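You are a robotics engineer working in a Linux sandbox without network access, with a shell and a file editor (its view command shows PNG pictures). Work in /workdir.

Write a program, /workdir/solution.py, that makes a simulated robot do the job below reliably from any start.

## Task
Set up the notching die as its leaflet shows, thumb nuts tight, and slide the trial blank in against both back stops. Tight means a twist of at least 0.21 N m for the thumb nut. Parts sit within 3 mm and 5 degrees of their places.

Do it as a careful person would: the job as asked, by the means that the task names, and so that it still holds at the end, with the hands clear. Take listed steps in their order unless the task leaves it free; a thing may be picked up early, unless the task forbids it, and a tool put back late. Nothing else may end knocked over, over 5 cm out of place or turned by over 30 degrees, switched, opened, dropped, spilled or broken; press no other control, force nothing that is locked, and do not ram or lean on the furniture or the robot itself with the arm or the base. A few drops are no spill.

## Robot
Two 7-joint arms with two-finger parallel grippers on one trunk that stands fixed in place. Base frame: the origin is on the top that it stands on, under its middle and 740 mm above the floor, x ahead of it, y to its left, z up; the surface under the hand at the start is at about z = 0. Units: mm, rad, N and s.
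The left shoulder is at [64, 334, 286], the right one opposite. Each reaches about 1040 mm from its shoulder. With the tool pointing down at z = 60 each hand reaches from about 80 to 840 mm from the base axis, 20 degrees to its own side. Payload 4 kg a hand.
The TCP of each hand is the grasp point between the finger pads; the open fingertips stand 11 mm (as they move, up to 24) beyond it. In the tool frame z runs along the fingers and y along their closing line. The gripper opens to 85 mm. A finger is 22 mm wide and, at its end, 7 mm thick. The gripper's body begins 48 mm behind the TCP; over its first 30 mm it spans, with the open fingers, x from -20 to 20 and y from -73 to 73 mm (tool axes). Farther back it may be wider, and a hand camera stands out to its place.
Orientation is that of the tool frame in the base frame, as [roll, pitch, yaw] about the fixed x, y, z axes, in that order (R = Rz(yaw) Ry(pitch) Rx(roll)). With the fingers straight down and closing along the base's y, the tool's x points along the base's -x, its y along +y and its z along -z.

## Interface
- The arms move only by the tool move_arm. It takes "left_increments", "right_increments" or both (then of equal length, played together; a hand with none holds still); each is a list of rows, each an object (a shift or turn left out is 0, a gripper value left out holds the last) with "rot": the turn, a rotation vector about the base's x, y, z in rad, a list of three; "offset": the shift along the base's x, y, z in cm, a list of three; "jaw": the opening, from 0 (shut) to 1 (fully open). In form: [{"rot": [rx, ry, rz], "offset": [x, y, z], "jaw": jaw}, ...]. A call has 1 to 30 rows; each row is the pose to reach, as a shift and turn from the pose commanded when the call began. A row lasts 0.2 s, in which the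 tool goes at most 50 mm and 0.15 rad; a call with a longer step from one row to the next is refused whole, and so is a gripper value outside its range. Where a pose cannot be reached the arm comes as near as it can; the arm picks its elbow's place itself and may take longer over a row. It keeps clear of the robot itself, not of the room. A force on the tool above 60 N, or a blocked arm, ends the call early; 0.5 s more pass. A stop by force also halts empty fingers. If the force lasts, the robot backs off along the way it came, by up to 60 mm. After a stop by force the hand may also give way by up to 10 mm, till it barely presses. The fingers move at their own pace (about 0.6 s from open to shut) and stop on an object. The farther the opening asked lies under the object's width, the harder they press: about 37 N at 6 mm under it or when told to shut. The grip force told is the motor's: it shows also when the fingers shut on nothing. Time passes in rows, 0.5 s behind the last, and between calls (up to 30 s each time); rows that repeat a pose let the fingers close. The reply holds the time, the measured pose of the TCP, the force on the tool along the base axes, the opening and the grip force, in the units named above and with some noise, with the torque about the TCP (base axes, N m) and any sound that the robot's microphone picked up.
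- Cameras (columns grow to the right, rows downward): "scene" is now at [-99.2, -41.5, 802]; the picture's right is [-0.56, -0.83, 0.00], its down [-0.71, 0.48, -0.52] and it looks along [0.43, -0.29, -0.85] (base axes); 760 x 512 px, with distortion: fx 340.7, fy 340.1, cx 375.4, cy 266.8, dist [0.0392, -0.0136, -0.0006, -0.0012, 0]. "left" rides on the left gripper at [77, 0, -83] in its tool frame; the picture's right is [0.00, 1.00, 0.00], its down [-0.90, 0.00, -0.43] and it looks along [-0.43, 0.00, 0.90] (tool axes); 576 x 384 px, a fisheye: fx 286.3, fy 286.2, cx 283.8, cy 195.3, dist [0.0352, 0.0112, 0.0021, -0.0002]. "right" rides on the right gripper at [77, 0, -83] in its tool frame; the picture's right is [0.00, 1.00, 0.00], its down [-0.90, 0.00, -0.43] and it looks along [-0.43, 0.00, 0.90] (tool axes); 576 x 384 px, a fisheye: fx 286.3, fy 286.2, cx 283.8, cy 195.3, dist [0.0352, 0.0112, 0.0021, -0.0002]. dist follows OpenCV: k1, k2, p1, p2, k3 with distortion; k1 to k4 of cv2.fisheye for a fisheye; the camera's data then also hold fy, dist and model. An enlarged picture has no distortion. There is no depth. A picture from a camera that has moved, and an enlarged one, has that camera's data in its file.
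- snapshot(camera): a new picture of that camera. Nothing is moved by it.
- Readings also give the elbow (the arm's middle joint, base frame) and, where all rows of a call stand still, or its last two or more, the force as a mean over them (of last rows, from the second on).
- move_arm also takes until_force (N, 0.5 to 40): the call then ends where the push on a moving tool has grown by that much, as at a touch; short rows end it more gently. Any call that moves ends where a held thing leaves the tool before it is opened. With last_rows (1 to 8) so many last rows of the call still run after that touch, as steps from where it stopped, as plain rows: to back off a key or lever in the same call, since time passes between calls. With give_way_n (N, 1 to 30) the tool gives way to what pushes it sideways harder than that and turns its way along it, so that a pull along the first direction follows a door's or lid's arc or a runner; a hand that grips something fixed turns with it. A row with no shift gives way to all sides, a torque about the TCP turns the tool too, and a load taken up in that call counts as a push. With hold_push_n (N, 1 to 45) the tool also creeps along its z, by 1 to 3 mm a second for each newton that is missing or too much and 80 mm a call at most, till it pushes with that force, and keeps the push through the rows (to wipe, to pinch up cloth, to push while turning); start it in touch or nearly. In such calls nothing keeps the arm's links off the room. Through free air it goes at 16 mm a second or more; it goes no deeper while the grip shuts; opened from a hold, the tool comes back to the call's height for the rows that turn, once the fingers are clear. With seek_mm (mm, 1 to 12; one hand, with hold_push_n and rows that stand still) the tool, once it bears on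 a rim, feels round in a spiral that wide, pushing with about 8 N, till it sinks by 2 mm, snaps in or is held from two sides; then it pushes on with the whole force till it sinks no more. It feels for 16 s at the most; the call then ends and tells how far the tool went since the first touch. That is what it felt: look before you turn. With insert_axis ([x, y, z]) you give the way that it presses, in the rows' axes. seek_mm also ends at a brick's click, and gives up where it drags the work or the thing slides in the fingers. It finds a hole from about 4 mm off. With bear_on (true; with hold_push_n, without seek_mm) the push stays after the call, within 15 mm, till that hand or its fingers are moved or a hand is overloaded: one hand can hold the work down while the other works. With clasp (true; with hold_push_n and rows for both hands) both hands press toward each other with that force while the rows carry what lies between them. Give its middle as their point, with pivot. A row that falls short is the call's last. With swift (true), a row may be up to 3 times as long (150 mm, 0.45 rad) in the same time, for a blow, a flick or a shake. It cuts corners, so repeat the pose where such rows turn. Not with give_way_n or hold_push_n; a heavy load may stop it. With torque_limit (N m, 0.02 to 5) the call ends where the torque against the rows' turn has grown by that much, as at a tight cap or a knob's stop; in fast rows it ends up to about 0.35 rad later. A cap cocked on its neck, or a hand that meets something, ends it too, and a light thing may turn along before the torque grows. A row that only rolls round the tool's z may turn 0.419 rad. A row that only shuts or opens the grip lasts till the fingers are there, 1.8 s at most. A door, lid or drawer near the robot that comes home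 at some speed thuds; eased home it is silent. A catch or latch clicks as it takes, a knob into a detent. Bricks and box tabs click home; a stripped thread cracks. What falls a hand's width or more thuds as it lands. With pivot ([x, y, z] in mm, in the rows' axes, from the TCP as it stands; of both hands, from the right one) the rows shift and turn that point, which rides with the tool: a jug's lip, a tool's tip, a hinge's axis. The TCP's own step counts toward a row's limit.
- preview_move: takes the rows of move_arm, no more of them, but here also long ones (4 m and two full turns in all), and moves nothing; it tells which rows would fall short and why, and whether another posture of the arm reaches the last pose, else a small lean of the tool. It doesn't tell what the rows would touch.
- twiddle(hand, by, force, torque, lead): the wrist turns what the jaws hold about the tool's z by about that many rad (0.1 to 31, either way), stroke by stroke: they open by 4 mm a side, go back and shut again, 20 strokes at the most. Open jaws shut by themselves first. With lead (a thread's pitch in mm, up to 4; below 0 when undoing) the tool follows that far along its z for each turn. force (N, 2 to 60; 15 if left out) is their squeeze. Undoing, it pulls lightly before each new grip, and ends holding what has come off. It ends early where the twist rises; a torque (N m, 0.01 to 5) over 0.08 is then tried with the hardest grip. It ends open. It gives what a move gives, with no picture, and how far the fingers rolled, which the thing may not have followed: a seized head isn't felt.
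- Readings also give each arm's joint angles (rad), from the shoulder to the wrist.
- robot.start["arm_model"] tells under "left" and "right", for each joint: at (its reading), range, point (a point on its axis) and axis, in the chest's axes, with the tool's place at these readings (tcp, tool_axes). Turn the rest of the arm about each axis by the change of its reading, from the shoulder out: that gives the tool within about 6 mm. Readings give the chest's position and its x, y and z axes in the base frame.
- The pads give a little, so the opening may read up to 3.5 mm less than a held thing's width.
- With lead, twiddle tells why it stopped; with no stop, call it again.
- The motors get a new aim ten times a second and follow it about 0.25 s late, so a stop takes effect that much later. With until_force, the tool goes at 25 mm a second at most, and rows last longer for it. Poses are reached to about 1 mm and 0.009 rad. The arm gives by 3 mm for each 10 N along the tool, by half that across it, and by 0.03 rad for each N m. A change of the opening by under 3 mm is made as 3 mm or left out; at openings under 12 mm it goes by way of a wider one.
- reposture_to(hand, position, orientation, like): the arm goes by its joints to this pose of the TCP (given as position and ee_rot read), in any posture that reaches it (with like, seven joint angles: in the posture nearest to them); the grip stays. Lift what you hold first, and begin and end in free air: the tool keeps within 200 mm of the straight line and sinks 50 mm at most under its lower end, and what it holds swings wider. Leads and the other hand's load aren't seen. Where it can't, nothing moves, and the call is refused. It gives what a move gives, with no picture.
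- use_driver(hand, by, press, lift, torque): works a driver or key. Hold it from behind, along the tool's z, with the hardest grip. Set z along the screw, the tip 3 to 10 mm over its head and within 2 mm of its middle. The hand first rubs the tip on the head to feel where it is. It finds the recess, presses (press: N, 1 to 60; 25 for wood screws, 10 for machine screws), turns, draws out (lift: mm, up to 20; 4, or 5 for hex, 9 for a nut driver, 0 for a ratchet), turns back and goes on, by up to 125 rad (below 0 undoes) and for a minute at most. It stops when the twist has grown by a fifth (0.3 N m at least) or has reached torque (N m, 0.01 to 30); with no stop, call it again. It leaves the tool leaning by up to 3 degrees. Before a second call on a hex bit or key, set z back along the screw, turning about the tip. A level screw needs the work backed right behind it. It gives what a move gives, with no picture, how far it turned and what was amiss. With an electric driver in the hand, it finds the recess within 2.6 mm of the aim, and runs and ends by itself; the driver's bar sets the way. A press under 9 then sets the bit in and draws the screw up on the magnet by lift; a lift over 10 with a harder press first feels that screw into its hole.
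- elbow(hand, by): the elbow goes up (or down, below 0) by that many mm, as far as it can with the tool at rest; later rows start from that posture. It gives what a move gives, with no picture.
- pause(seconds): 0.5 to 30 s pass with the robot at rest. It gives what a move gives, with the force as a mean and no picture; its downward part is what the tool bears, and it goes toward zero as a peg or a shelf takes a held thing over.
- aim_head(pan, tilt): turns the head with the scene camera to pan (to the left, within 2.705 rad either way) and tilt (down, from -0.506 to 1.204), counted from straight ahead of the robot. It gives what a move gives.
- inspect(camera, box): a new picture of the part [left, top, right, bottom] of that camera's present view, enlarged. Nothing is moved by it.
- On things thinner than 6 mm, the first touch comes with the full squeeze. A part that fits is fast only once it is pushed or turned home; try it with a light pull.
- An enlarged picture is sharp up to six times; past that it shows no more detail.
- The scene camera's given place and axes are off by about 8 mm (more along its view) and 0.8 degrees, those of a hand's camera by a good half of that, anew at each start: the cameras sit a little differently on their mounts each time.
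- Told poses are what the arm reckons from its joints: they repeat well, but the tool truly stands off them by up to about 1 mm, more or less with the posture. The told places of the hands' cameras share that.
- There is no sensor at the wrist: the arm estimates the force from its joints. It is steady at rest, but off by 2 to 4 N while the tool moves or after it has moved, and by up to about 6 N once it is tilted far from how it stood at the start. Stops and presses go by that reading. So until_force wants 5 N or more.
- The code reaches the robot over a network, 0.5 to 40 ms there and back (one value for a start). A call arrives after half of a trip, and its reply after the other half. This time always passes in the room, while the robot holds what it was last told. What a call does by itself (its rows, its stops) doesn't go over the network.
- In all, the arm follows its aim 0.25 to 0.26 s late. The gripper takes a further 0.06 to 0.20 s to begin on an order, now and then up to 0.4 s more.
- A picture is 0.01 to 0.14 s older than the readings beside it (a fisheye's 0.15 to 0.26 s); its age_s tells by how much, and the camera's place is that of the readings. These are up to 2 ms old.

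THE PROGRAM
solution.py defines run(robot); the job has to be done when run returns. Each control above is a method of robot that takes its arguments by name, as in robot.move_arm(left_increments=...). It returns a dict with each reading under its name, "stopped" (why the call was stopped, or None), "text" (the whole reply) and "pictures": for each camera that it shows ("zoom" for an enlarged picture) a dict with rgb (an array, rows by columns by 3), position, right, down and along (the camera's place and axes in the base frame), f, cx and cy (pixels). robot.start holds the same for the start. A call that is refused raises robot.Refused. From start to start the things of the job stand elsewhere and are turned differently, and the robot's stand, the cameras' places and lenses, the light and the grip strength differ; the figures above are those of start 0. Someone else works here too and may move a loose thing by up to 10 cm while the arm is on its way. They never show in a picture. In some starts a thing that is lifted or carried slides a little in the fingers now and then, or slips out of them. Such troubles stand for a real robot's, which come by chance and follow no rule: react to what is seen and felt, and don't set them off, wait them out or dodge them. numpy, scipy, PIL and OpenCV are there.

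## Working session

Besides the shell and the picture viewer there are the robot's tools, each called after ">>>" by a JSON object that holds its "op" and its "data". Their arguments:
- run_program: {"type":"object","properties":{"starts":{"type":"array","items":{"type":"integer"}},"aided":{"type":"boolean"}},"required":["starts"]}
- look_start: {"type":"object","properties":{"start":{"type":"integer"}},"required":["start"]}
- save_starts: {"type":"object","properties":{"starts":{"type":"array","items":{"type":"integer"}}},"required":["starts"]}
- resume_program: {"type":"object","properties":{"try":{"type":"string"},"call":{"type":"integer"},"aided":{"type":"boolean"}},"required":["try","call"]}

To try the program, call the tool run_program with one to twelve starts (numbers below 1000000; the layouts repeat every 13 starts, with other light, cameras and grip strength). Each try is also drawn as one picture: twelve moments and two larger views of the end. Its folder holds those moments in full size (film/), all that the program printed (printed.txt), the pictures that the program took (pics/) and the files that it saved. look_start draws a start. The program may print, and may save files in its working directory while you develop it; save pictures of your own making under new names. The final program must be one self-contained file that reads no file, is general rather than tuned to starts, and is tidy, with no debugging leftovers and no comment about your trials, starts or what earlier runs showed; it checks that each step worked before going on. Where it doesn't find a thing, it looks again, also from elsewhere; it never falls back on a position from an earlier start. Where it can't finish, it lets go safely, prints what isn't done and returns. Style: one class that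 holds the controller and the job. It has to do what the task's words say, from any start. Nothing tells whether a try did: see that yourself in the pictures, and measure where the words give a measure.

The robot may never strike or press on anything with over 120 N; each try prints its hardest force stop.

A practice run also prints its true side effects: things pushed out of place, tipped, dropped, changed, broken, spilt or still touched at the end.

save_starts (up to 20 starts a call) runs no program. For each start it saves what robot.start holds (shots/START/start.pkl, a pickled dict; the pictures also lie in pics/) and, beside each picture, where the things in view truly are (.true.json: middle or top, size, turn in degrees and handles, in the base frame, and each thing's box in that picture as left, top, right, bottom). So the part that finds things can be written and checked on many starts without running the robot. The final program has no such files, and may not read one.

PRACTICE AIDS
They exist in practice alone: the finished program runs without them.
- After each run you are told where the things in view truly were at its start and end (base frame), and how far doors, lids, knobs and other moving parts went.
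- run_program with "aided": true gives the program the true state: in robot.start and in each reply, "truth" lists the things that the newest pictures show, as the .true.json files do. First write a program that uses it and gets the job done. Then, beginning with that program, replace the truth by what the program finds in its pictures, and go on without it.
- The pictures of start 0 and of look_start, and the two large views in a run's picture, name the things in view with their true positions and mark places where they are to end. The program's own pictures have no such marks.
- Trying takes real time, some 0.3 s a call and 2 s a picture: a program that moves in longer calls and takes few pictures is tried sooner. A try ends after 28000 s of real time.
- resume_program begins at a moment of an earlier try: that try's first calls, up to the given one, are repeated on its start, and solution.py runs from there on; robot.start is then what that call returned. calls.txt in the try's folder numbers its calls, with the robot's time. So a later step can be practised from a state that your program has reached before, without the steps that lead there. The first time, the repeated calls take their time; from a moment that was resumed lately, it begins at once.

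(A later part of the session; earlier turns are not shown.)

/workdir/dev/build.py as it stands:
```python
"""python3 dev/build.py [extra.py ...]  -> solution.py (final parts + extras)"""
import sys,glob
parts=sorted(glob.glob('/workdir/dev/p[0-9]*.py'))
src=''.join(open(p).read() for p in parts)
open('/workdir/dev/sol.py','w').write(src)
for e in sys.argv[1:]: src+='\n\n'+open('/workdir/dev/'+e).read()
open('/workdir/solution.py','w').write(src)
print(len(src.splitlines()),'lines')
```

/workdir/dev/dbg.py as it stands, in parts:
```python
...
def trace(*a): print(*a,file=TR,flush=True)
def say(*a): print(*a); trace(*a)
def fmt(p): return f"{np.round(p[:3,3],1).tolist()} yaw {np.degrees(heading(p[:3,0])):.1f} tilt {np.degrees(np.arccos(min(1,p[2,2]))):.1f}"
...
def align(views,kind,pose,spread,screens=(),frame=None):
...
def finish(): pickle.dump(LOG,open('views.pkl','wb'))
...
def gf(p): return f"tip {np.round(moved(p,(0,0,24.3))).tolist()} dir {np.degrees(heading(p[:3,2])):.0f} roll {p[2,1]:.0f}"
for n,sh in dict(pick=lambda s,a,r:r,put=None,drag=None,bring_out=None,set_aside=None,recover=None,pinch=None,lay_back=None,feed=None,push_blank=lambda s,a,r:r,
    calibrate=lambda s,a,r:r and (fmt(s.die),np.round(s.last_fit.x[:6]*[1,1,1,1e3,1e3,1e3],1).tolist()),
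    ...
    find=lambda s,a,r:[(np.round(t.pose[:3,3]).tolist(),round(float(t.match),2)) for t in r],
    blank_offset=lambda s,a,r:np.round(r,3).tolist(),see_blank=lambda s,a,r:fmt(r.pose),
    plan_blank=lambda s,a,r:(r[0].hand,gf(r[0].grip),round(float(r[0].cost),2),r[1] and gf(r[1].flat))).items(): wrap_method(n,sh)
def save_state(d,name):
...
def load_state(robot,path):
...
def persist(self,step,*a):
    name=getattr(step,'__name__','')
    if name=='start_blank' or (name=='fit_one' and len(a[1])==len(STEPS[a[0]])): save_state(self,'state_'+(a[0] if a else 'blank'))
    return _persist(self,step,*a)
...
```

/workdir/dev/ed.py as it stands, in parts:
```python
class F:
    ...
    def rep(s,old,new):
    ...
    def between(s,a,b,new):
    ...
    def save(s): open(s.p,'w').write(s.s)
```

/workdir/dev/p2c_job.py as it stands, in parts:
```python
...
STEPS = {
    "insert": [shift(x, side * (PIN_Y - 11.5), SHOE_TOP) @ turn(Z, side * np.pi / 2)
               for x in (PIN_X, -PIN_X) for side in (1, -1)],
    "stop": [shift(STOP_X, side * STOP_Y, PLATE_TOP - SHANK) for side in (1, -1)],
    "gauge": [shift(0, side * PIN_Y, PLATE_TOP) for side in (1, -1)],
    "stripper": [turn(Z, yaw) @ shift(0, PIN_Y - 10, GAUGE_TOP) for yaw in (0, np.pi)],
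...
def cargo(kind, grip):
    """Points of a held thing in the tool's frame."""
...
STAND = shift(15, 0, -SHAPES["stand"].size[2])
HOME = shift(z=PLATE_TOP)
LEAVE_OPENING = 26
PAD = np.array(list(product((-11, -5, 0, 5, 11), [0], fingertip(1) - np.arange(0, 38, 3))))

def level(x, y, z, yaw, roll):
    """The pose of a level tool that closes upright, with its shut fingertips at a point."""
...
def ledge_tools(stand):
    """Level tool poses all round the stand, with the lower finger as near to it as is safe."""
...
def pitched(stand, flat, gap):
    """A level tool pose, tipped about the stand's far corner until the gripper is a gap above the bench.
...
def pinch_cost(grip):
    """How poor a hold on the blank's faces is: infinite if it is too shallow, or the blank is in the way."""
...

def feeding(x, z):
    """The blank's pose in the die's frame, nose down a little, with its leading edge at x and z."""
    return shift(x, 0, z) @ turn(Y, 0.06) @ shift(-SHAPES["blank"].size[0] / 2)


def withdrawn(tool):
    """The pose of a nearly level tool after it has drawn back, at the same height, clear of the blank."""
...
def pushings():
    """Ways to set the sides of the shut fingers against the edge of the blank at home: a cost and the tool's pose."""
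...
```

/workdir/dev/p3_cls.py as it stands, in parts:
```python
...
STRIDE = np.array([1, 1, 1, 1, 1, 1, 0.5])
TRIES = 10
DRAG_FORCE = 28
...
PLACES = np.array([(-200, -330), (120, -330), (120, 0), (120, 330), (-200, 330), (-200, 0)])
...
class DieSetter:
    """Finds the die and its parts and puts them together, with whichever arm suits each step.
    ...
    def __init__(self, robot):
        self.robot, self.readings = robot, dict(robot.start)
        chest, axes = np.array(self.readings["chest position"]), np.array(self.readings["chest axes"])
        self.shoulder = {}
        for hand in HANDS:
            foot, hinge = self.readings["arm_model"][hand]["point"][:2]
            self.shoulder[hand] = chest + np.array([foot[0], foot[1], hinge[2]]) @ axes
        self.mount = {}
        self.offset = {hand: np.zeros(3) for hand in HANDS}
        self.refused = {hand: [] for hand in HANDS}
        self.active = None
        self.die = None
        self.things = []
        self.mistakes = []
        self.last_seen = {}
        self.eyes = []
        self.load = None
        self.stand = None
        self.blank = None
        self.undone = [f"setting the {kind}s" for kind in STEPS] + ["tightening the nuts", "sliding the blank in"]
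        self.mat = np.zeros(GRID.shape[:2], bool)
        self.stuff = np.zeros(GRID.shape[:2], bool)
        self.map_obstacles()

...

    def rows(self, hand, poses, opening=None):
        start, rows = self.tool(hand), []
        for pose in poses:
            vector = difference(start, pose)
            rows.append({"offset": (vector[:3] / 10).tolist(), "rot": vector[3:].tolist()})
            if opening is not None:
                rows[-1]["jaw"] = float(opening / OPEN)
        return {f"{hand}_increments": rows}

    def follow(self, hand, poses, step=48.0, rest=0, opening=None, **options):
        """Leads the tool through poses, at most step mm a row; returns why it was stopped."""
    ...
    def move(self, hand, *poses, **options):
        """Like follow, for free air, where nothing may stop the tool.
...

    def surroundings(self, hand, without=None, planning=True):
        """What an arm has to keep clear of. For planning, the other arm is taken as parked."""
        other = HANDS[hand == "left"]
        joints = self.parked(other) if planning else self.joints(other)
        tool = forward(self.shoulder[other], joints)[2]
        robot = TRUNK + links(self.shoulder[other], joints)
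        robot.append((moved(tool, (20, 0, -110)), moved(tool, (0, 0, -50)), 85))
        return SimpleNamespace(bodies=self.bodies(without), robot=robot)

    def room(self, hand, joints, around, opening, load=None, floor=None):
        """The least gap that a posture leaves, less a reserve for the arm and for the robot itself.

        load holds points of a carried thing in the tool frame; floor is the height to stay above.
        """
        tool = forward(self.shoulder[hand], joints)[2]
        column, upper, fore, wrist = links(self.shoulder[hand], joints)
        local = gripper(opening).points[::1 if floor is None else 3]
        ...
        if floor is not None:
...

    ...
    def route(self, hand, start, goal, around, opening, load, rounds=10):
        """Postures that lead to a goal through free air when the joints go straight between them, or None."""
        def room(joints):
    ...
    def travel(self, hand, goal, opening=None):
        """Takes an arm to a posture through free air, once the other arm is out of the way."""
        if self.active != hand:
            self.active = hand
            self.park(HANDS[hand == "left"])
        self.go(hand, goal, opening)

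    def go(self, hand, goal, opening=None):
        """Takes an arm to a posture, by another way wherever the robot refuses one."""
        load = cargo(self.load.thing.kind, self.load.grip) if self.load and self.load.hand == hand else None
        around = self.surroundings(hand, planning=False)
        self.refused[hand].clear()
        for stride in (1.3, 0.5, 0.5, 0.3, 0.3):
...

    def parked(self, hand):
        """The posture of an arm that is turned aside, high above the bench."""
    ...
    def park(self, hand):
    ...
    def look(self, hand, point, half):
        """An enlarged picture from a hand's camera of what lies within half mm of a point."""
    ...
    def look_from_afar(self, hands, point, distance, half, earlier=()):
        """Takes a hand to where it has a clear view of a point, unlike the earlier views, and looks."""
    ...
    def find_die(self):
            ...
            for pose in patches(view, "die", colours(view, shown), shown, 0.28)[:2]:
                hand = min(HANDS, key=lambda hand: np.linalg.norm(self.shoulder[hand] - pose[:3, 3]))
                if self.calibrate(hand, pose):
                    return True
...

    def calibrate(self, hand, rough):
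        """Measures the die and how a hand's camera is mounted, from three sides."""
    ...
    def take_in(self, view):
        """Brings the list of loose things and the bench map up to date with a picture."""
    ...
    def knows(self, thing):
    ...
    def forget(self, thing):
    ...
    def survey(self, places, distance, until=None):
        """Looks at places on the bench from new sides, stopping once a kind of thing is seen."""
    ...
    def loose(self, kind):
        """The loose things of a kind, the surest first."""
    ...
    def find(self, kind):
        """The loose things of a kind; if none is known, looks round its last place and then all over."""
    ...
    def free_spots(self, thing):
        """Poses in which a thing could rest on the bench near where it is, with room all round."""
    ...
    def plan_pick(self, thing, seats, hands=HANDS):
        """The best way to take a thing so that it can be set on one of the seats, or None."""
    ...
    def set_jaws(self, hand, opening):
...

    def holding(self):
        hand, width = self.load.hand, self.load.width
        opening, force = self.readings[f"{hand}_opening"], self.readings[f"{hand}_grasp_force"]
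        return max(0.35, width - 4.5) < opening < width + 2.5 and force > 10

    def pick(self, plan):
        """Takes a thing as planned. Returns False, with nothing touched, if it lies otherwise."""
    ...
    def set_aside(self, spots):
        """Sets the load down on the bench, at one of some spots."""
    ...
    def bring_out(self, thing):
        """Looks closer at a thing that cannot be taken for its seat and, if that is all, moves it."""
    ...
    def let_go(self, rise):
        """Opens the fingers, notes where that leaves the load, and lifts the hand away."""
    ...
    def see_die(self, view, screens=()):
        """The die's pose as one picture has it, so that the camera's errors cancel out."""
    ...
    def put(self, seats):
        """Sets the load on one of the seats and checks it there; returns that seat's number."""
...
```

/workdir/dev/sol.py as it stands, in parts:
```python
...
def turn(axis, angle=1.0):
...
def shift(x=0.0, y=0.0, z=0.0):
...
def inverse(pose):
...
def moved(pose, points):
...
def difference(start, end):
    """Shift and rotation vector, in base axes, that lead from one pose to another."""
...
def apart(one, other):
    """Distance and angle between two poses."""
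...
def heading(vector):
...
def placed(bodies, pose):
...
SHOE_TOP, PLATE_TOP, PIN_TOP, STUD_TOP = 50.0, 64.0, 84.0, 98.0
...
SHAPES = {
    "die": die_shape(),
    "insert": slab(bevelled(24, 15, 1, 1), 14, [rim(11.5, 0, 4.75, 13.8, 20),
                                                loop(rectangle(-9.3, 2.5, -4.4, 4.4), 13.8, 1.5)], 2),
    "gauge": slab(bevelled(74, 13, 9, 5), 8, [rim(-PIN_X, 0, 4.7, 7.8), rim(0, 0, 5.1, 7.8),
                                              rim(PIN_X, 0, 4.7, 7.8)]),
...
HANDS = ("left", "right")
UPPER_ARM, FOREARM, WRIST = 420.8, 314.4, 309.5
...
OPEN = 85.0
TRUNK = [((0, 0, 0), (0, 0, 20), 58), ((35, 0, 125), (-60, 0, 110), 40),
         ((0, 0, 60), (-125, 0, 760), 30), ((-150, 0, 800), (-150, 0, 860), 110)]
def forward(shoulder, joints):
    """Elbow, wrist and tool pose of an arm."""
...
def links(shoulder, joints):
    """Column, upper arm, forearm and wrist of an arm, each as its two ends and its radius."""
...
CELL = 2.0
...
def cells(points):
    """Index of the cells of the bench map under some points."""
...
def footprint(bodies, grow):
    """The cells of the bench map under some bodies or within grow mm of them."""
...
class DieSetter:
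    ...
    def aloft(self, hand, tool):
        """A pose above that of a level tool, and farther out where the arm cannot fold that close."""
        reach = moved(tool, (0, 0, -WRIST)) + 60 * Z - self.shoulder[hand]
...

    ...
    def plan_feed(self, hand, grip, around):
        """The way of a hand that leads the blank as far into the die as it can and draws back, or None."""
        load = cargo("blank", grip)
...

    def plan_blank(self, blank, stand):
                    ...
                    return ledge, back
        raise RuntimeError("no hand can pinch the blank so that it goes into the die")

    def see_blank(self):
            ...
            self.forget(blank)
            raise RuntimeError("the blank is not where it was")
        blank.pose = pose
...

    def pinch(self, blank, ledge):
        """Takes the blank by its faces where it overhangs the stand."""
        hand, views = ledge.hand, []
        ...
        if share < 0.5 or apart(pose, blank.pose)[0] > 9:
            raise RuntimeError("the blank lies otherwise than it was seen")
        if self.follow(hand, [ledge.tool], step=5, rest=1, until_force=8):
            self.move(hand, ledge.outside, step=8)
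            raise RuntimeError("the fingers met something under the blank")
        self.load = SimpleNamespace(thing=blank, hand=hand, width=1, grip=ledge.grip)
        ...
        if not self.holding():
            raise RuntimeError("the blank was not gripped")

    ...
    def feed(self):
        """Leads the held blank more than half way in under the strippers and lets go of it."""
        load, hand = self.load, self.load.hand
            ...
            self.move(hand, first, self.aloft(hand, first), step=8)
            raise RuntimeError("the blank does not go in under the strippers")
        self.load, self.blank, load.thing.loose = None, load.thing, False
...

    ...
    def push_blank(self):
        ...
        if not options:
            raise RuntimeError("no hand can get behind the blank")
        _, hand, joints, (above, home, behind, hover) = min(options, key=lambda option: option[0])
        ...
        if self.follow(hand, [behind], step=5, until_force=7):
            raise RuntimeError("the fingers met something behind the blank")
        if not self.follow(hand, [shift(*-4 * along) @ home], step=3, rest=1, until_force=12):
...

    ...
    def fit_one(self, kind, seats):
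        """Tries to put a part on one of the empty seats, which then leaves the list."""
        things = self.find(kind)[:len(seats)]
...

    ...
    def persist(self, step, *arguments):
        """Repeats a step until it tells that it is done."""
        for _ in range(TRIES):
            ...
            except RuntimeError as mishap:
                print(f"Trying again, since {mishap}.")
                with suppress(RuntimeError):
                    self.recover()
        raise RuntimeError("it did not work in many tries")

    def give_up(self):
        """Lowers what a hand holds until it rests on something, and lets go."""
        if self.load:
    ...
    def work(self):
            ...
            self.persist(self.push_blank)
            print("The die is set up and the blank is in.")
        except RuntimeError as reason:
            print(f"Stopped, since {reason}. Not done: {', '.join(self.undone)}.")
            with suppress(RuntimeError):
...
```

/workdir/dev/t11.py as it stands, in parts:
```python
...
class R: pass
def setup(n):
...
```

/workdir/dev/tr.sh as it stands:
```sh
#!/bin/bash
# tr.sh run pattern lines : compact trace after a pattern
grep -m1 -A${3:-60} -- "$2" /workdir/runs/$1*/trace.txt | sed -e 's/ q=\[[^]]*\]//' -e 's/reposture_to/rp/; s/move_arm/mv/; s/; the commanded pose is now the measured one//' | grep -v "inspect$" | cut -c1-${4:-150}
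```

View /workdir/dev/m.png

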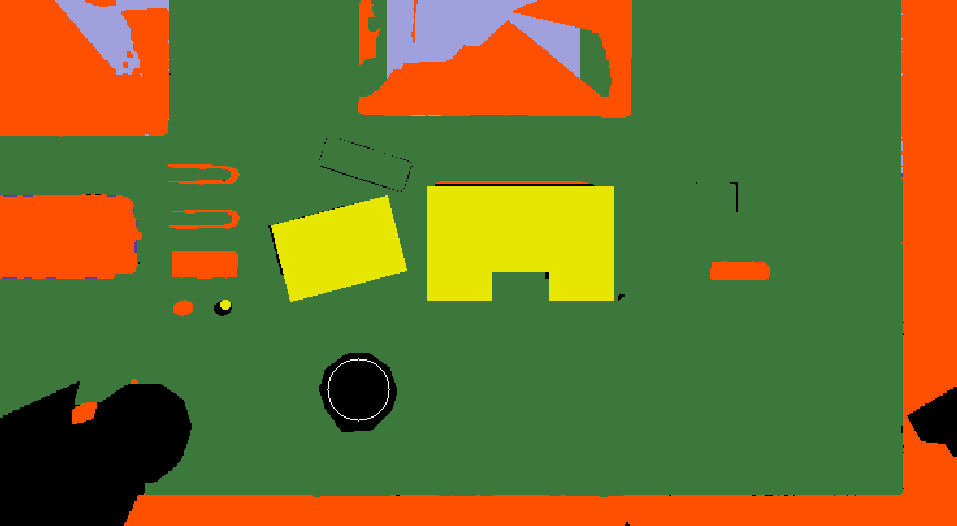

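```bash
cd /workdir/dev; cat ed.py; cp p4_blank.py old_p4_blank.txt; cat > p4_blank.py <<'E'

    # ------------------------------------------------------------------ the blank

    def aloft(self, hand, tool):
        """A pose above that of a level tool, and farther out where the arm cannot fold that close."""
        reach = moved(tool, (0, 0, -WRIST)) + 60 * Z - self.shoulder[hand]
        stretch = max(0, np.sqrt(max(0, 285 ** 2 - reach[2] ** 2)) / np.hypot(*reach[:2]) - 1)
        return shift(*(stretch * reach[:2]), 60) @ tool

    def plan_ledge(self, hand, flat, grip, around):
        """The way of a level tool to the blank's overhang and up with the blank, or None."""
        for gap in (8, 22):
            tool, opening = pitched(self.stand.pose, flat, gap)
            if opening is None:
                break
            outside = withdrawn(tool)
            way = self.way(hand, [(self.aloft(hand, outside), opening, None), (outside, opening, None),
                                  (tool, opening, None), (self.aloft(hand, tool), 1, cargo("blank", grip))], around)
            if way:
                way.cost += gap / 20
                return SimpleNamespace(**vars(way), hand=hand, flat=flat, grip=grip, tool=tool, opening=opening)
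        return None

    def plan_feed(self, hand, grip, around):
        """The way of a hand that leads the blank as far into the die as it can and draws back, or None."""
        load = cargo("blank", grip)
        for depth in (27, 15, 3) if hand in self.mount else ():
            tools = [self.die @ feeding(x, z) @ grip for x, z in ((-85, 67.5), (-55, 67.5), (depth, 65))]
            leaving = [tools[-1], withdrawn(tools[-1]), self.aloft(hand, withdrawn(tools[-1]))]
            way = self.way(hand, [(self.aloft(hand, tools[0]), 1, load)] + [(tool, 1, None) for tool in tools]
                           + [(tool, LEAVE_OPENING, None) for tool in leaving], around)
            if way:
                start = np.r_[self.parked(hand)[:6], way.joints[6]]
                way.cost += (27 - depth) / 40 + 4 * (not self.route(hand, start, way.joints, around, 1, load, 1))
                return SimpleNamespace(**vars(way), tools=tools, depth=depth)
        return None

    def plan_pinch(self, blank):
        """The best way to pinch the blank; a grip that also suits the die saves handing it over."""
        around, options, best = {hand: self.surroundings(hand, blank) for hand in HANDS}, [], None
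        for flat in ledge_tools(self.stand.pose):
            grip = from_behind(inverse(blank.pose) @ flat)
            cost = pinch_cost(grip) + 3 * sum(sum(np.divide(apart(flat, failed), (15, 0.2))) < 1 for failed in blank.failed)
            ledges = [self.plan_ledge(hand, flat, grip, around[hand]) for hand in HANDS if cost < np.inf]
            options += [(cost + ledge.cost, ledge) for ledge in ledges if ledge]
        for cost, ledge in sorted(options, key=lambda option: option[0]):
            if best and cost > best.cost:
                break
            feed = self.plan_feed(ledge.hand, ledge.grip, around[ledge.hand])
            ledge.cost = cost + (feed.cost if feed else HANDING_COST * (1 + 0.4 * (ledge.hand == self.nearer_hand())))
            best = ledge if best is None or ledge.cost < best.cost else best
        if best is None:
            raise RuntimeError("no hand can pinch the blank")
        return best

    def see_blank(self):
        """Measures the blank from two sides, and by it the stand when it is first seen."""
        blank, views = self.find("blank")[0], []
        for _ in range(2):
            views.append(self.look_from_afar(list(self.mount), blank.pose[:3, 3], 320, 260, [v.eye for v in views]))
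            self.take_in(views[-1])
        pose, share = align(views, "blank", blank.pose, (3, 3, 0.7, 0, 0, 0.03), self.bodies(blank))
        if share < 0.6 or not self.knows(blank):
            self.forget(blank)
            raise RuntimeError("the blank is not where it was")
        blank.pose = pose
        if self.stand is None:
            self.stand = SimpleNamespace(kind="stand", pose=shift(z=-(pose @ STAND)[2, 3]) @ pose @ STAND, loose=False)
            self.things.append(self.stand)
        return blank

    def pinch(self, blank):
        """Takes the blank by its faces where it overhangs the stand."""
        ledge, views = self.plan_pinch(blank), []
        hand, outside = ledge.hand, withdrawn(ledge.tool)
        self.travel(hand, ledge.joints, ledge.opening)
        for near in (False, True):
            if near:
                self.move(hand, outside, step=12, rest=2)
            views.append(self.look(hand, blank.pose[:3, 3], 200))
        pose, share = align(views, "blank", blank.pose, (3, 3, 2, 0, 0, 0.02), self.bodies(blank))
        blank.failed.append(ledge.flat)
        if share < 0.5 or apart(pose, blank.pose)[0] > 9:
            raise RuntimeError("the blank lies otherwise than it was seen")
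        if self.follow(hand, [ledge.tool], step=5, rest=1, until_force=8):
            self.move(hand, outside, step=8)
            raise RuntimeError("the fingers met something under the blank")
        self.load = SimpleNamespace(thing=blank, hand=hand, width=1, grip=ledge.grip, jammed=False)
        self.set_jaws(hand, 0)
        self.move(hand, shift(z=15) @ ledge.tool, self.aloft(hand, ledge.tool), step=8, rest=2)
        self.mat |= footprint(placed(SHAPES["blank"].bodies, blank.pose), 0) & ~self.stuff
        if not self.holding():
            raise RuntimeError("the blank was not gripped")

    def plan_handing(self, giver, taker):
        """Where one hand holds the blank out, and in which grip the other takes it by the opposite edge."""
        grip, around, grips, best = self.load.grip, self.surroundings(taker, other=self.parked(giver)), [], None
        for cost, other in edge_grips():
            if len(grips) < 4 or cost < grips[3][0] - 0.5:
                feed = self.plan_feed(taker, other, around)
                grips = sorted(grips + [(cost + (feed.cost if feed else HANDING_COST), other)], key=lambda g: g[0])
        around, untidy = self.surroundings(giver), ndimage.uniform_filter(np.float32(~self.mat), int(240 / CELL))
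        for x, y, z, yaw in product((300, 400), range(-240, 241, 120), (170, 260), np.arange(24) * np.pi / 12):
            pose = shift(x, y, z) @ turn(Z, yaw)
            effort, held = 2 * untidy[cells((x, y))] + z / 200, pose @ grip
            if held[1, 2] * self.shoulder[giver][1] > -200 or best and effort + grips[0][0] > best.cost:
                continue
            giving = self.way(giver, [(held, 1, cargo("blank", grip)), (withdrawn(held), HANDING_OPENING, None)], around)
            for cost, other in grips[:4] if giving else ():
                tool = pose @ turn(Z, np.pi) @ other
                taking = self.way(taker, [(withdrawn(tool), HANDING_OPENING, None), (tool, HANDING_OPENING, None)],
                                  self.surroundings(taker, other=giving.joints))
                cost += effort + giving.cost + (taking.cost if taking else np.inf)
                if cost < (best.cost if best else np.inf):
                    best = SimpleNamespace(cost=cost, giving=giving.joints, taking=taking.joints, grip=other)
        if best is None:
            raise RuntimeError("the blank cannot be handed over")
        return best

    def hand_over(self):
        """Passes the blank to the other hand, which first measures how it is held."""
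        load, blank, giver = self.load, self.load.thing, self.load.hand
        taker = HANDS[giver == "left"]
        plan = self.plan_handing(giver, taker)
        self.travel(giver, plan.giving)
        pose = self.tool(giver) @ inverse(load.grip)
        view = self.look_from_afar([taker], pose[:3, 3], 280, 260)
        pose, share = align([view], "blank", pose, (6, 6, 2, 0.03, 0.03, 0.1))
        if share < 0.55 or not self.holding():
            raise RuntimeError("the blank is not seen in the fingers")
        load.grip = inverse(pose) @ self.tool(giver)
        flat = shift(*pose[:3, 3]) @ turn(Z, heading(pose[:3, 0]) + np.pi)
        tool = flat @ plan.grip
        self.travel(taker, plan.taking, HANDING_OPENING)
        self.move(taker, withdrawn(tool), rest=1)
        touched = self.follow(taker, [tool], step=5, rest=1, until_force=8)
        taken = SimpleNamespace(thing=blank, hand=taker, width=1, grip=plan.grip, jammed=False)
        if not touched:
            self.set_jaws(taker, 0)
        if touched or not self.holding(taken):
            self.set_jaws(taker, HANDING_OPENING)
            self.move(taker, withdrawn(tool), step=10)
            raise RuntimeError("the other hand did not get the blank")
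        self.load = taken
        self.set_jaws(giver, HANDING_OPENING)
        self.move(giver, withdrawn(withdrawn(self.tool(giver))), step=12)

    def feed(self, way):
        """Leads the held blank more than half way in under the strippers and lets go of it."""
        load, hand = self.load, self.load.hand
        self.travel(hand, way.joints)
        first, *_, last = way.tools
        self.move(hand, first, step=10, rest=2)
        if self.follow(hand, way.tools[1:], step=4.5, rest=1, until_force=10) or not self.holding():
            load.jammed = True
            self.move(hand, first, self.aloft(hand, first), step=8)
            raise RuntimeError("the blank does not go in under the strippers")
        self.load, self.fed = None, True
        self.forget(load.thing)
        self.set_jaws(hand, LEAVE_OPENING)
        self.move(hand, withdrawn(last), step=8, rest=2)
        self.move(hand, self.aloft(hand, withdrawn(last)), step=12)

    def blank_in_die(self, view):
        """The blank's pose in the die's frame, if a picture shows it under the strippers."""
        die, screens = self.see_die(view), self.bodies()[3:]
        fits = [align([view], "blank", die @ shift(x) @ HOME, (6, 0.5, 0.4, 0, 0, 0.015), screens)
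                for x in range(0, -81, -16)]
        pose, share = max(fits, key=lambda fit: fit[1])
        return inverse(die) @ pose if share > 0.65 else None

    def push_blank(self, pose):
        """Pushes the blank on with the shut fingers; tells whether it is felt and seen to be at both stops."""
        options, along, start = [], self.die[:3, 0], pose[0, 3] - 12
        for (cost, tool), hand in product(pushings(), self.mount):
            tools = [self.die @ shift(x, 0, z) @ tool for x, z in ((start, 60), (start, 0), (0, 0), (-10, 110))]
            way = self.way(hand, [(tool, 0, None) for tool in tools], self.surroundings(hand))
            options += [(cost + way.cost + (hand != self.active), hand, way.joints, tools)] if way else []
        if not options:
            raise RuntimeError("no hand can get behind the blank")
        _, hand, joints, (_, behind, home, above) = min(options, key=lambda option: option[0])
        self.travel(hand, joints, 0)
        self.move(hand, shift(z=25) @ behind, step=25)
        if self.follow(hand, [behind], step=5, until_force=7):
            raise RuntimeError("the fingers met something behind the blank")
        if not self.follow(hand, [shift(*-4 * along) @ home], step=3, rest=1, until_force=12):
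            self.follow(hand, [shift(*4 * along) @ home], step=0.5, rest=1, until_force=7)
        short = difference(self.tool(hand), home)[:3] @ along
        self.follow(hand, [shift(*-10 * along) @ self.tool(hand)], step=3)
        self.move(hand, above, step=15, rest=2, opening=OPEN)
        pose = self.blank_in_die(self.look(hand, moved(self.die, HOME[:3, 3]), 160))
        return abs(short) < 3 and pose is not None and abs(pose[0, 3]) < 1.2 and abs(pose[1, 0]) < 0.012

    def insert_blank(self):
        """Takes the blank one stage on, from wherever it is; tells whether it is then at the stops."""
        if self.load:
            way = not self.load.jammed and self.plan_feed(self.load.hand, self.load.grip, self.surroundings(self.load.hand))
            self.feed(way) if way else self.hand_over()
            return False
        if self.fed:
            pose = self.blank_in_die(self.look_from_afar(list(self.mount), moved(self.die, (-40, 0, PLATE_TOP)), 280, 190))
            if pose is not None:
                return self.push_blank(pose)
        self.pinch(self.see_blank())
        return False

    # ------------------------------------------------------------------ the job

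    def fit_one(self, kind, seats):
        """Tries to put a part on one of the empty seats, which then leaves the list."""
        if self.load:
            self.set_aside(self.free_spots(self.load.thing))
        things = self.find(kind)[:len(seats)]
        plans = [plan for plan in (self.plan_pick(thing, seats) for thing in things) if plan]
        if not plans:
            self.bring_out(things[0])
            return False
        plan = min(plans, key=lambda plan: plan.cost)
        if not self.pick(plan):
            return False
        seats.pop(self.put(seats))
        return True

    def recover(self):
        """After a mishap: notes whether the load is lost, and gets the hand up into free air."""
        hand, load = self.active, self.load
        if load and not self.holding():
            load.thing.pose, self.load = self.tool(load.hand) @ inverse(load.grip), None
            self.forget(load.thing)
        if hand and self.tool(hand)[2, 3] < 150:
            self.follow(hand, [self.aloft(hand, self.tool(hand))], step=8, until_force=20)

    def persist(self, step, *arguments):
        """Repeats a step until it tells that it is done."""
        for _ in range(TRIES):
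            try:
                if step(*arguments):
                    return
            except RuntimeError as mishap:
                print(f"Trying again, since {mishap}.")
                with suppress(RuntimeError):
                    self.recover()
        raise RuntimeError("it did not work in many tries")

    def give_up(self):
        """Lowers what a hand holds until it rests on something, and lets go."""
        if self.load:
            hand = self.load.hand
            self.follow(hand, [shift(z=10 - self.tool(hand)[2, 3]) @ self.tool(hand)], step=5, until_force=8)
            self.let_go(80)

    def work(self):
        try:
            self.persist(self.find_die)
            self.survey(self.die[:2, 3] + PLACES, 460)
            for kind, seats in STEPS.items():
                seats = [self.die @ seat for seat in seats]
                while seats:
                    self.persist(self.fit_one, kind, seats)
                self.undone.pop(0)
            for nut in [thing for thing in self.things if thing.kind == "nut" and not thing.loose]:
                self.persist(self.tighten, nut)
            self.undone.pop(0)
            self.persist(self.insert_blank)
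            print("The die is set up and the blank is in.")
        except RuntimeError as reason:
            print(f"Stopped, since {reason}. Not done: {', '.join(self.undone)}.")
            with suppress(RuntimeError):
                self.give_up()
        with suppress(RuntimeError):
            for hand in HANDS:
                self.park(hand)


def run(robot):
    DieSetter(robot).work()
E
cat > e4.py <<'E'
from ed import *
f=F('p2c_job.py')
f.rep('''LEAVE_OPENING = 26
''','''LEAVE_OPENING, HANDING_OPENING = 26, 44
HANDING_COST = 4.0
''')
f.rep('''def feeding(x, z):''','''def from_behind(grip):
    """A grip on the blank, which is alike when turned end for end, as one on its trailing half."""
    return turn(Z, np.pi * (grip[0, 3] > 0)) @ grip


def edge_grips():
    """Grips on the blank's trailing edge, each with its cost, the best first."""
    grips = [level(-34, y, 0, yaw * np.pi / 12, roll)
             for y, yaw, roll in product(range(-56, 57, 14), range(-3, 4), (np.pi / 2, -np.pi / 2))]
    costs = np.array([pinch_cost(grip) + abs(grip[1, 2]) / 2 for grip in grips])
    return [(costs[k], grips[k]) for k in costs.argsort() if costs[k] < np.inf]


def feeding(x, z):''')
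f.rep('TRIES = 10','TRIES = 16')
f.save()
f=F('p3_cls.py')
f.rep('        self.blank = None\n','        self.fed = False\n')
f.between('    def surroundings(self','    def room(self','''    def surroundings(self, hand, without=None, other=None):
        """What an arm has to keep clear of. The other arm is in a given posture, holds something, or is parked."""
        mate, bodies = HANDS[hand == "left"], self.bodies(without)
        if other is None and self.carries(mate):
            other = self.joints(mate)
            bodies += placed(SHAPES[self.load.thing.kind].bodies, self.tool(mate) @ inverse(self.load.grip))
        joints = self.parked(mate) if other is None else other
        tool = forward(self.shoulder[mate], joints)[2]
        robot = TRUNK + links(self.shoulder[mate], joints)
        robot.append((moved(tool, (20, 0, -110)), moved(tool, (0, 0, -50)), 85))
        return SimpleNamespace(bodies=bodies, robot=robot)

''')
f.rep('''        if self.active != hand:
            self.active = hand
            self.park(HANDS[hand == "left"])
        self.go(hand, goal, opening)
''','''        if not self.carries(HANDS[hand == "left"]):
            self.park(HANDS[hand == "left"])
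        self.go(hand, goal, opening)
''')
f.rep('''        load = cargo(self.load.thing.kind, self.load.grip) if self.load and self.load.hand == hand else None
        around = self.surroundings(hand, planning=False)
''','''        mate, self.active = HANDS[hand == "left"], hand
        load = cargo(self.load.thing.kind, self.load.grip) if self.carries(hand) else None
        around = self.surroundings(hand, other=None if self.carries(mate) else self.joints(mate))
''')
f.rep('''    def rows(self, hand''','''    def carries(self, hand):
        return self.load is not None and self.load.hand == hand

    def nearer_hand(self, pose=None):
        """The hand whose arm stands nearer to a pose, by default to the die."""
        place = (self.die if pose is None else pose)[:3, 3]
        return min(HANDS, key=lambda hand: np.linalg.norm(self.shoulder[hand] - place))

    def rows(self, hand''')
f.rep('''                hand = min(HANDS, key=lambda hand: np.linalg.norm(self.shoulder[hand] - pose[:3, 3]))
                if self.calibrate(hand, pose):''','''                if self.calibrate(self.nearer_hand(pose), pose):''')
f.rep('''    def holding(self):
        hand, width = self.load.hand, self.load.width
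''','''    def holding(self, load=None):
        hand, width = (load or self.load).hand, (load or self.load).width
''')
f.save()
f=F('dbg.py')
f.rep('lay_back=None','hand_over=None')
f.rep("blank_offset=lambda s,a,r:np.round(r,3).tolist()","blank_in_die=lambda s,a,r:r is not None and fmt(r)")
f.rep("plan_blank=lambda s,a,r:(r[0].hand,gf(r[0].grip),round(float(r[0].cost),2),r[1] and gf(r[1].flat))","plan_pinch=lambda s,a,r:(r.hand,gf(r.grip),round(float(r.cost),2)),plan_handing=lambda s,a,r:(gf(r.grip),round(float(r.cost),2))")
f.rep("name=='start_blank'","name=='insert_blank'")
f.save()
f=F('t11.py'); f.rep('BL={0:','BL={6:(335,462,-88),10:(415,406,-90),0:'); f.save()
E
python3 e4.py; python3 build.py
cat > t13.py <<'E'
from t11 import *
import glob
def f(p): return f"{np.round(p[:3,3]).astype(int).tolist()} {np.degrees(heading(p[:3,2])):.0f}"
def g(p): return f"{np.round(moved(p,(0,0,24.3))[:2]).astype(int).tolist()}@{np.degrees(heading(p[:3,2])):.0f}r{p[2,1]:.0f}"
for n in sys.argv[1:]:
    if '_' in n:
        st,start=pickle.load(open(glob.glob(f'/workdir/runs/{n}*/state_blank.pkl')[0],'rb')); r=R(); r.start=start; d=DieSetter(r); vars(d).update(st)
        blank=d.loose('blank')[0]; d.stand=SimpleNamespace(kind='stand',pose=shift(z=-blank.pose[2,3])@blank.pose@shift(15),loose=False); d.things.append(d.stand)
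    else:
        d=setup(int(n)); blank,d.stand=d.things[:2]; d.mount={d.nearer_hand():np.eye(4)}
    t=time.time(); a=d.plan_pinch(blank); out=f"{n} {a.hand} {g(a.grip)} c{a.cost:.1f} {time.time()-t:.0f}s"
    d.load=SimpleNamespace(thing=blank,hand=a.hand,grip=a.grip,width=1)
    for k in range(3):
        h=d.load.hand; w=d.plan_feed(h,d.load.grip,d.surroundings(h))
        if w: out+=f" | feed {w.depth} c{w.cost:.1f}"; break
        t=time.time(); o=HANDS[h=='left']; p=d.plan_handing(h,o)
        out+=f" | to {o} {g(p.grip)} c{p.cost:.1f} at {f(forward(d.shoulder[h],p.giving)[2])} {time.time()-t:.0f}s"; d.load.hand,d.load.grip=o,p.grip
    print(out,flush=True)
E
(python3 t13.py 0 1 2 3 4 5 6 016_start133 016_start132 > a.txt 2>&1 &  python3 t13.py 7 8 9 10 11 12 016_start130 016_start137 > b.txt 2>&1; wait); cat a.txt b.txt
```

```text
class F:
    def __init__(s,p): s.p='/workdir/dev/'+p; s.s=open(s.p).read()
    def rep(s,old,new):
        assert s.s.count(old)==1,(s.s.count(old),old)
        s.s=s.s.replace(old,new); return s
    def between(s,a,b,new):
        i=s.s.index(a); j=s.s.index(b,i) if b else len(s.s)
        s.s=s.s[:i]+new+s.s[j:]; return s
    def save(s): open(s.p,'w').write(s.s)
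1853 lines
Traceback (most recent call last):
  File "/workdir/dev/t13.py", line 10, in <module>
    d=setup(int(n)); blank,d.stand=d.things[:2]; d.mount={d.nearer_hand():np.eye(4)}
                                                          ^^^^^^^^^^^^^
AttributeError: 'DieSetter' object has no attribute 'nearer_hand'
Traceback (most recent call last):
  File "/workdir/dev/t13.py", line 10, in <module>
    d=setup(int(n)); blank,d.stand=d.things[:2]; d.mount={d.nearer_hand():np.eye(4)}
                                                          ^^^^^^^^^^^^^
AttributeError: 'DieSetter' object has no attribute 'nearer_hand'Traceback (most recent call last):
  File "/workdir/dev/e4.py", line 21, in <module>
    f.rep('TRIES = 10','TRIES = 16')
    ~~~~~^^^^^^^^^^^^^^^^^^^^^^^^^^^
  File "/workdir/dev/ed.py", line 4, in rep
    assert s.s.count(old)==1,(s.s.count(old),old)
           ^^^^^^^^^^^^^^^^^
AssertionError: (0, 'TRIES = 10')
```

```bash
cd /workdir/dev; python3 - <<'E'
s=open('e4.py').read()
s=s.replace("f.rep('TRIES = 10','TRIES = 16')\nf.save()\nf=F('p3_cls.py')\n","f.save()\nf=F('p3_cls.py')\nf.rep('TRIES = 10','TRIES = 16')\n")
open('e4.py','w').write(s)
E
python3 e4.py && python3 build.py && (python3 t13.py 0 1 2 3 4 5 6 016_start133 016_start132 > a.txt 2>&1 &  python3 t13.py 7 8 9 10 11 12 016_start130 016_start137 > b.txt 2>&1; wait); cat a.txt b.txt
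```

```text
1877 lines
0 left [-42, 27]@-68r1 c5.7 14s | to right [-34, 14]@15r-1 c3.1 at [299, 191, 171] -113 12s | feed 27 c0.8
1 left [-31, 0]@-0r1 c4.5 17s | feed 27 c2.3
2 left [-42, 27]@-68r1 c7.1 18s | to right [-34, 0]@0r-1 c6.2 at [299, 71, 171] -113 2s | to left [-34, 14]@0r-1 c3.1 at [300, -298, 170] 90 13s | feed 27 c1.0
3 left [-31, 75]@-30r1 c6.4 13s | to right [-34, 14]@0r-1 c2.9 at [387, -188, 170] -120 9s | feed 27 c0.8
4 left [-31, 14]@-0r-1 c3.0 22s | feed 27 c1.0
5 left [-42, 27]@-68r1 c5.7 14s | to right [-34, 14]@15r1 c3.1 at [299, 191, 170] -113 12s | feed 27 c0.8
6 left [-42, 27]@-68r1 c7.1 15s | to right [-34, 0]@0r-1 c6.2 at [299, 71, 171] -113 2s | to left [-34, 14]@0r-1 c3.1 at [300, -298, 171] 90 13s | feed 27 c1.0
016_start133 left [-31, 75]@-30r1 c6.4 12s | to right [-34, 0]@0r-1 c4.4 at [350, 209, 261] -90 8s | feed 27 c0.8
016_start132 left [-42, 27]@-68r-1 c7.1 19s | to right [-34, 0]@0r-1 c6.6 at [299, 71, 170] -113 2s | to left [-34, 14]@0r-1 c3.8 at [385, -296, 261] 75 13s | feed 27 c1.0
7 right [-34, -66]@23r-1 c4.8 14s | feed 3 c2.1
8 left [-42, 27]@-68r1 c7.1 16s | to right [-34, 0]@0r-1 c6.2 at [299, 71, 170] -113 2s | to left [-34, 14]@0r-1 c3.1 at [300, -298, 170] 90 13s | feed 27 c1.0
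9 left [-31, 14]@-0r-1 c3.1 21s | feed 27 c1.0
10 left [-42, 27]@-68r1 c7.1 17s | to right [-34, 0]@0r-1 c6.2 at [299, 71, 171] -113 2s | to left [-34, 14]@0r-1 c3.1 at [300, -298, 171] 90 13s | feed 27 c1.0
11 right [-38, 13]@37r-1 c3.4 22s | feed 27 c1.1
12 left [-36, 30]@-30r-1 c7.0 16s | to right [-34, 0]@0r-1 c6.2 at [326, -174, 171] -105 2s | to left [-34, 14]@0r-1 c3.1 at [300, -298, 170] 90 13s | feed 27 c1.0
016_start130 right [-32, -6]@7r1 c4.0 13s | feed 27 c0.9
016_start137 right [-35, -51]@22r-1 c4.8 14s | feed 3 c1.9
```

```bash
cd /workdir/dev; cat > rs.sh <<'E'
#!/bin/bash
# rs.sh RUN STATE [extra.py]: build a solution that goes on from a saved state
cat > /workdir/dev/x7.py <<F
def run(robot):
    d=load_state(robot,'/workdir/runs/$1/state_$2.pkl')
    try:
        kinds=list(STEPS)
        for kind in kinds[kinds.index('$2'):] if '$2' in kinds else []:
            seats=[d.die@s for s in STEPS[kind]]
            while seats: d.persist(d.fit_one,kind,seats)
            if kind=='$4': break
        else: d.persist(d.insert_blank); say('DONE')
    except Exception: say(traceback.format_exc())
    finish()
F
python3 /workdir/dev/build.py dbg.py x7.py $3; grep "STATE state_$2" /workdir/runs/$1/trace.txt | head -1
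E
chmod +x rs.sh; ./rs.sh 016_start132 blank
```

```text
1958 lines
STATE state_blank after call 328
```

>>> {"op": "resume_program", "data": {"try": "016_start132", "call": 328}}

```text
start 132: the program ran to its end; ended at 3994 s after 1177 calls; force stops 0; side effects: none; picture: runs/018_start132/film.png
truly, at the start (base frame, mm): die insert middle [119.0, 211.0, 7.0], turned 142.0 degrees; die insert middle [167.0, 393.0, 7.0], turned 81.0 degrees; die insert middle [72.0, -125.0, 7.0], turned -156.0 degrees; die insert middle [149.0, 14.0, 7.0], turned 39.0 degrees; back stop middle [237.0, -31.0, 15.0], turned -13.0 degrees; side gauge middle [622.0, 481.0, 4.0], turned 39.0 degrees; stripper bar middle [473.0, 426.0, 5.0], turned -12.0 degrees; back stop middle [376.0, -252.0, 15.0], turned 27.0 degrees; side gauge middle [460.0, -168.0, 4.0], turned 101.0 degrees; stripper bar middle [362.0, -49.0, 5.0], turned 1.0 degrees; trial blank middle [284.0, 467.0, 40.0], turned -60.0 degrees; thumb nut middle [482.0, -53.0, 8.0], turned -48.0 degrees; thumb nut middle [190.0, -54.0, 8.0], turned 88.0 degrees; blank stand middle [297.0, 474.0, 20.0], turned -60.0 degrees; hairpin strap middle [439.0, 655.0, 6.0], turned -90.0 degrees; die leaflet middle [627.0, 166.0, 133.0], turned -91.0 degrees
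truly, at the end (base frame, mm): die insert middle [388.0, 265.0, 57.0], turned 90.0 degrees; die insert middle [274.0, 265.0, 57.0], turned 90.0 degrees; die insert middle [274.0, 75.0, 57.0], turned -90.0 degrees; die insert middle [388.0, 75.0, 57.0], turned -90.0 degrees; back stop middle [399.0, 210.0, 66.0], turned -15.0 degrees; side gauge middle [330.0, 276.0, 68.0], turned -90.0 degrees; stripper bar middle [331.0, 73.0, 77.0], turned -90.0 degrees; back stop middle [398.0, 130.0, 66.0], turned 177.0 degrees; side gauge middle [331.0, 63.0, 68.0], turned 90.0 degrees; stripper bar middle [331.0, 266.0, 77.0], turned 90.0 degrees; trial blank middle [172.0, 384.0, 0.0], turned -94.0 degrees; thumb nut middle [331.0, 277.0, 97.0], turned 73.0 degrees; thumb nut middle [331.0, 64.0, 97.0], turned 87.0 degrees; folded work shirt middle [250.0, -602.0, 29.0], turned -89.0 degrees; folded work shirt middle [257.0, -599.0, 9.0], turned -91.0 degrees
Trying again, since the blank was not gripped.
Trying again, since no blank was found.
Trying again, since no blank was found.
Trying again, since no blank was found.
Trying again, since no blank was found.
Trying again, since no blank was found.
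Trying again, since no blank was found.
Trying again, since no blank was found.
Trying again, since no blank was found.
Trying again, since no blank was found.
Trying again, since no blank was found.
Trying again, since no blank was found.
Trying again, since no blank was found.
Trying again, since no blank was found.
Trying again, since no blank was found.
Trying again, since no blank was found.
Traceback (most recent call last):
  File "solution.py", line 1956, in run
    else: d.persist(d.insert_blank); say('DONE')
          ~~~~~~~~~^^^^^^^^^^^^^^^^
  File "solution.py", line 1939, in persist
    return _persist(self,step,*a)
  File "solution.py", line 1844, in persist
    raise RuntimeError("it did not work in many tries")
RuntimeError: it did not work in many tries
```

```bash
cd /workdir/dev; ./tr.sh 018_start132 "<< see_blank" 26 190; cat sh.py; ls ../runs/018_start132/pics | head -20 | tr '\n' ' '
```

```text
<< see_blank [283.9, 465.3, 40.1] yaw 29.8 tilt 0.0
>> pinch blank [283.9, 465.3, 40.1] yaw 29.8 tilt 0.0
>> plan_pinch blank [283.9, 465.3, 40.1] yaw 29.8 tilt 0.0
<< plan_pinch ('left', 'tip [-42.0, 27.0, 0.0] dir -68 roll 1', 7.07)
#7 t=618.0 rp l n=0 p=[205.3, 484.4, 166.5] F=[0.6, 4.0, 0.5] o=85.0   
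#8 t=623.9 rp l n=0 p=[176.1, 513.6, 126.7] F=[-2.2, 4.2, 1.2] o=85.0   
#9 t=624.8 mv l n=2 p=[175.8, 513.8, 126.0] F=[-2.1, 4.2, 0.9] o=58.5   
  view 2 left eye [154. 628. 140.]
#11 t=626.8 mv l n=7 p=[176.5, 514.5, 66.7] F=[-2.2, 3.1, 0.8] o=58.5   
  view 3 left eye [156. 629.  81.]
#13 t=629.9 mv l n=12 p=[216.8, 482.3, 65.8] F=[-5.3, 3.7, 0.4] o=58.5   
#14 t=631.0 mv l n=1 p=[216.9, 482.3, 65.8] F=[-1.6, 5.1, 1.0] o=0.0   
#15 t=633.6 mv l n=10 p=[216.7, 482.6, 126.3] F=[-0.5, 3.2, -0.2] o=0.0   
<< FAIL pinch the blank was not gripped
>> recover
#16 t=636.5 mv l n=8 p=[217.2, 482.7, 186.2] F=[-1.9, 4.6, 0.1] o=0.0   
>> see_blank
>> find blank
#17 t=640.9 rp l n=0 p=[210.2, 447.2, 172.4] F=[-0.6, 2.5, 0.8] o=0.0   
#18 t=645.3 rp l n=0 p=[285.6, 470.7, 246.6] F=[0.8, 0.6, -1.0] o=0.0   
#19 t=646.2 mv l n=2 p=[285.1, 471.2, 246.7] F=[-0.8, 1.0, 0.3] o=84.6   
  view 4 left eye [284. 549. 335.]
#21 t=650.2 rp l n=0 p=[217.6, 504.8, 234.1] F=[-0.3, 0.4, 1.4] o=84.6   
#22 t=651.1 mv l n=2 p=[217.6, 504.7, 234.2] F=[-0.1, 0.3, 1.3] o=84.6   
from vw import *
# sh.py run:i,j,k run:... [cols]
ims=[]
for a in sys.argv[1:]:
    if ':' not in a: continue
    r,ids=a.split(':'); V=load(r)
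    for i in map(int,ids.split(',')):
        v=V[i]; im=bright(v); fits=v.e.get('fits',[])
        fits=[f for f in fits if f['kind']!='die' and not (f['spread'][2]==0 and f['spread'][0]==3)][-4:] if '-f' in sys.argv else []
        for k,f in enumerate(fits[-1:]): draw(im,v,f['kind'],f['pose'],f['screens'])
        label(im,f"{r[-3:]} {v.id} "+' '.join(f"{f['share']:.2f}" for f in fits)); ims.append(im)
cols=min(len(ims),3); sheet(ims,cols,size=430)
1000_zoom.json 1000_zoom.png 1004_zoom.json 1004_zoom.png 1008_zoom.json 1008_zoom.png 1011_zoom.json 1011_zoom.png 1014_zoom.json 1014_zoom.png 1018_zoom.json 1018_zoom.png 1021_zoom.json 1021_zoom.png 1024_zoom.json 1024_zoom.png 1032_zoom.json 1032_zoom.png 1037_zoom.json 1037_zoom.png 
```

```bash
cd /workdir/dev; python3 sh.py 018_start132:2,3,4 -f; sed -n 328,346p ../runs/018_start132/calls.txt | cut -c1-260
```

```text
328 578.3 s inspect
329 580.9 s reposture_to
330 582.3 s move_arm
331 582.4 s inspect
332 590.6 s reposture_to
333 591.5 s move_arm
334 591.6 s inspect
335 618.0 s reposture_to
336 623.9 s reposture_to
337 624.8 s move_arm
338 624.9 s inspect
339 626.8 s move_arm
340 626.9 s inspect
341 629.9 s move_arm
342 631.0 s move_arm
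343 633.6 s move_arm
344 636.5 s move_arm
345 640.9 s reposture_to
346 645.3 s reposture_to
```

View /workdir/dev/m.png

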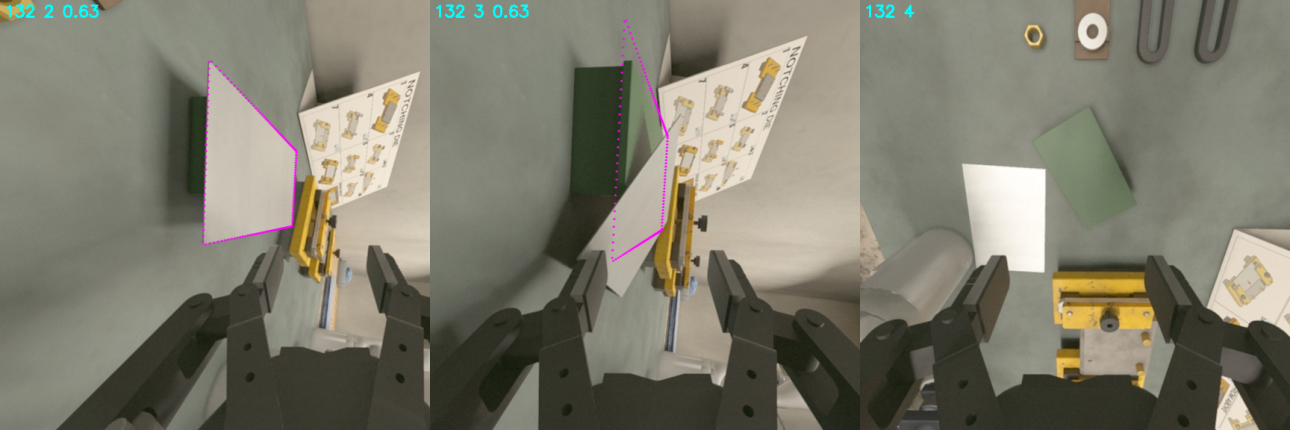

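```bash
cd /workdir/dev; cat vw.py truth.py; cat > t25.py <<'E'
from vw import *
for r in ('016_start130','016_start137','016_start132','015_start8'):
    V=pickle.load(open(f'/workdir/runs/{r}/views.pkl','rb'))
    print(r,[(i,round(float(f['share']),2)) for i,e in enumerate(V) for f in e.get('fits',[]) if f['kind']=='blank' and f['spread'][2]==2 and i==f['views'][-1]])
E
python3 t25.py
```

```text
import sys,pickle,time,glob; sys.path.insert(0,'/workdir/dev')
from sol import *
def load(run):
    L=pickle.load(open(glob.glob(f'/workdir/runs/{run}*/views.pkl')[0],'rb')); out=[]
    for i,e in enumerate(L):
        e['pic']['rgb']=cv2.imdecode(e['pic']['rgb'],1); v=make_view(e['pic'],e['mount']); v.screens=e['screens']; v.e=e; v.rgb=e['pic']['rgb']; v.id=i; out.append(v)
    return out
def bright(v): return (255*(v.rgb/255.)**.7).astype(np.uint8).copy()
def draw(im,v,kind,pose,screens=(),col=(255,0,255)):
    for u in project(v,moved(pose,outline(v,kind,pose,list(screens))[:,:3])): cv2.circle(im,(int(round(u[0]*8)),int(round(u[1]*8))),7,col,-1,cv2.LINE_AA,3)
    return im
def sheet(ims,cols,size=400,name='/workdir/dev/m.png'):
    ims=[cv2.resize(i,(size,size),interpolation=cv2.INTER_AREA) for i in ims]
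    while len(ims)%cols: ims.append(ims[0]*0)
    cv2.imwrite(name,np.vstack([np.hstack(ims[k:k+cols]) for k in range(0,len(ims),cols)])[...,::-1])
def label(im,t,y=22): cv2.putText(im,t,(5,y),0,0.7,(0,255,255),2); return im
def fmt(p): return f"{np.round(p[:3,3],1).tolist()} yaw {np.degrees(heading(p[:3,0])):.1f} tilt {np.degrees(np.arccos(min(1,p[2,2]))):.1f}"
import json,numpy as np
NAMES={'die insert':'insert','back stop':'stop','side gauge':'gauge','stripper bar':'stripper','thumb nut':'nut','trial blank':'blank'}
def layout(n):
    out={}
    for s in range(n%13,33,13):
        for c in ['scene','left','right']:
            for t in json.load(open(f'/workdir/shots/{s}/pics/000_{c}.true.json'))['things']:
                if not any(o['name']==t['name'] and np.linalg.norm(np.subtract(o['centre'],t['centre']))<4 for o in out.values()): out[len(out)]=t
    return list(out.values())
016_start130 [(79, 1.0), (84, 0.98)]
016_start137 [(94, 0.99)]
016_start132 [(88, 0.98)]
015_start8 [(37, 0.98), (42, 0.98), (47, 0.96), (52, 1.0), (57, 0.97), (62, 0.96), (67, 0.95), (72, 0.97)]
```

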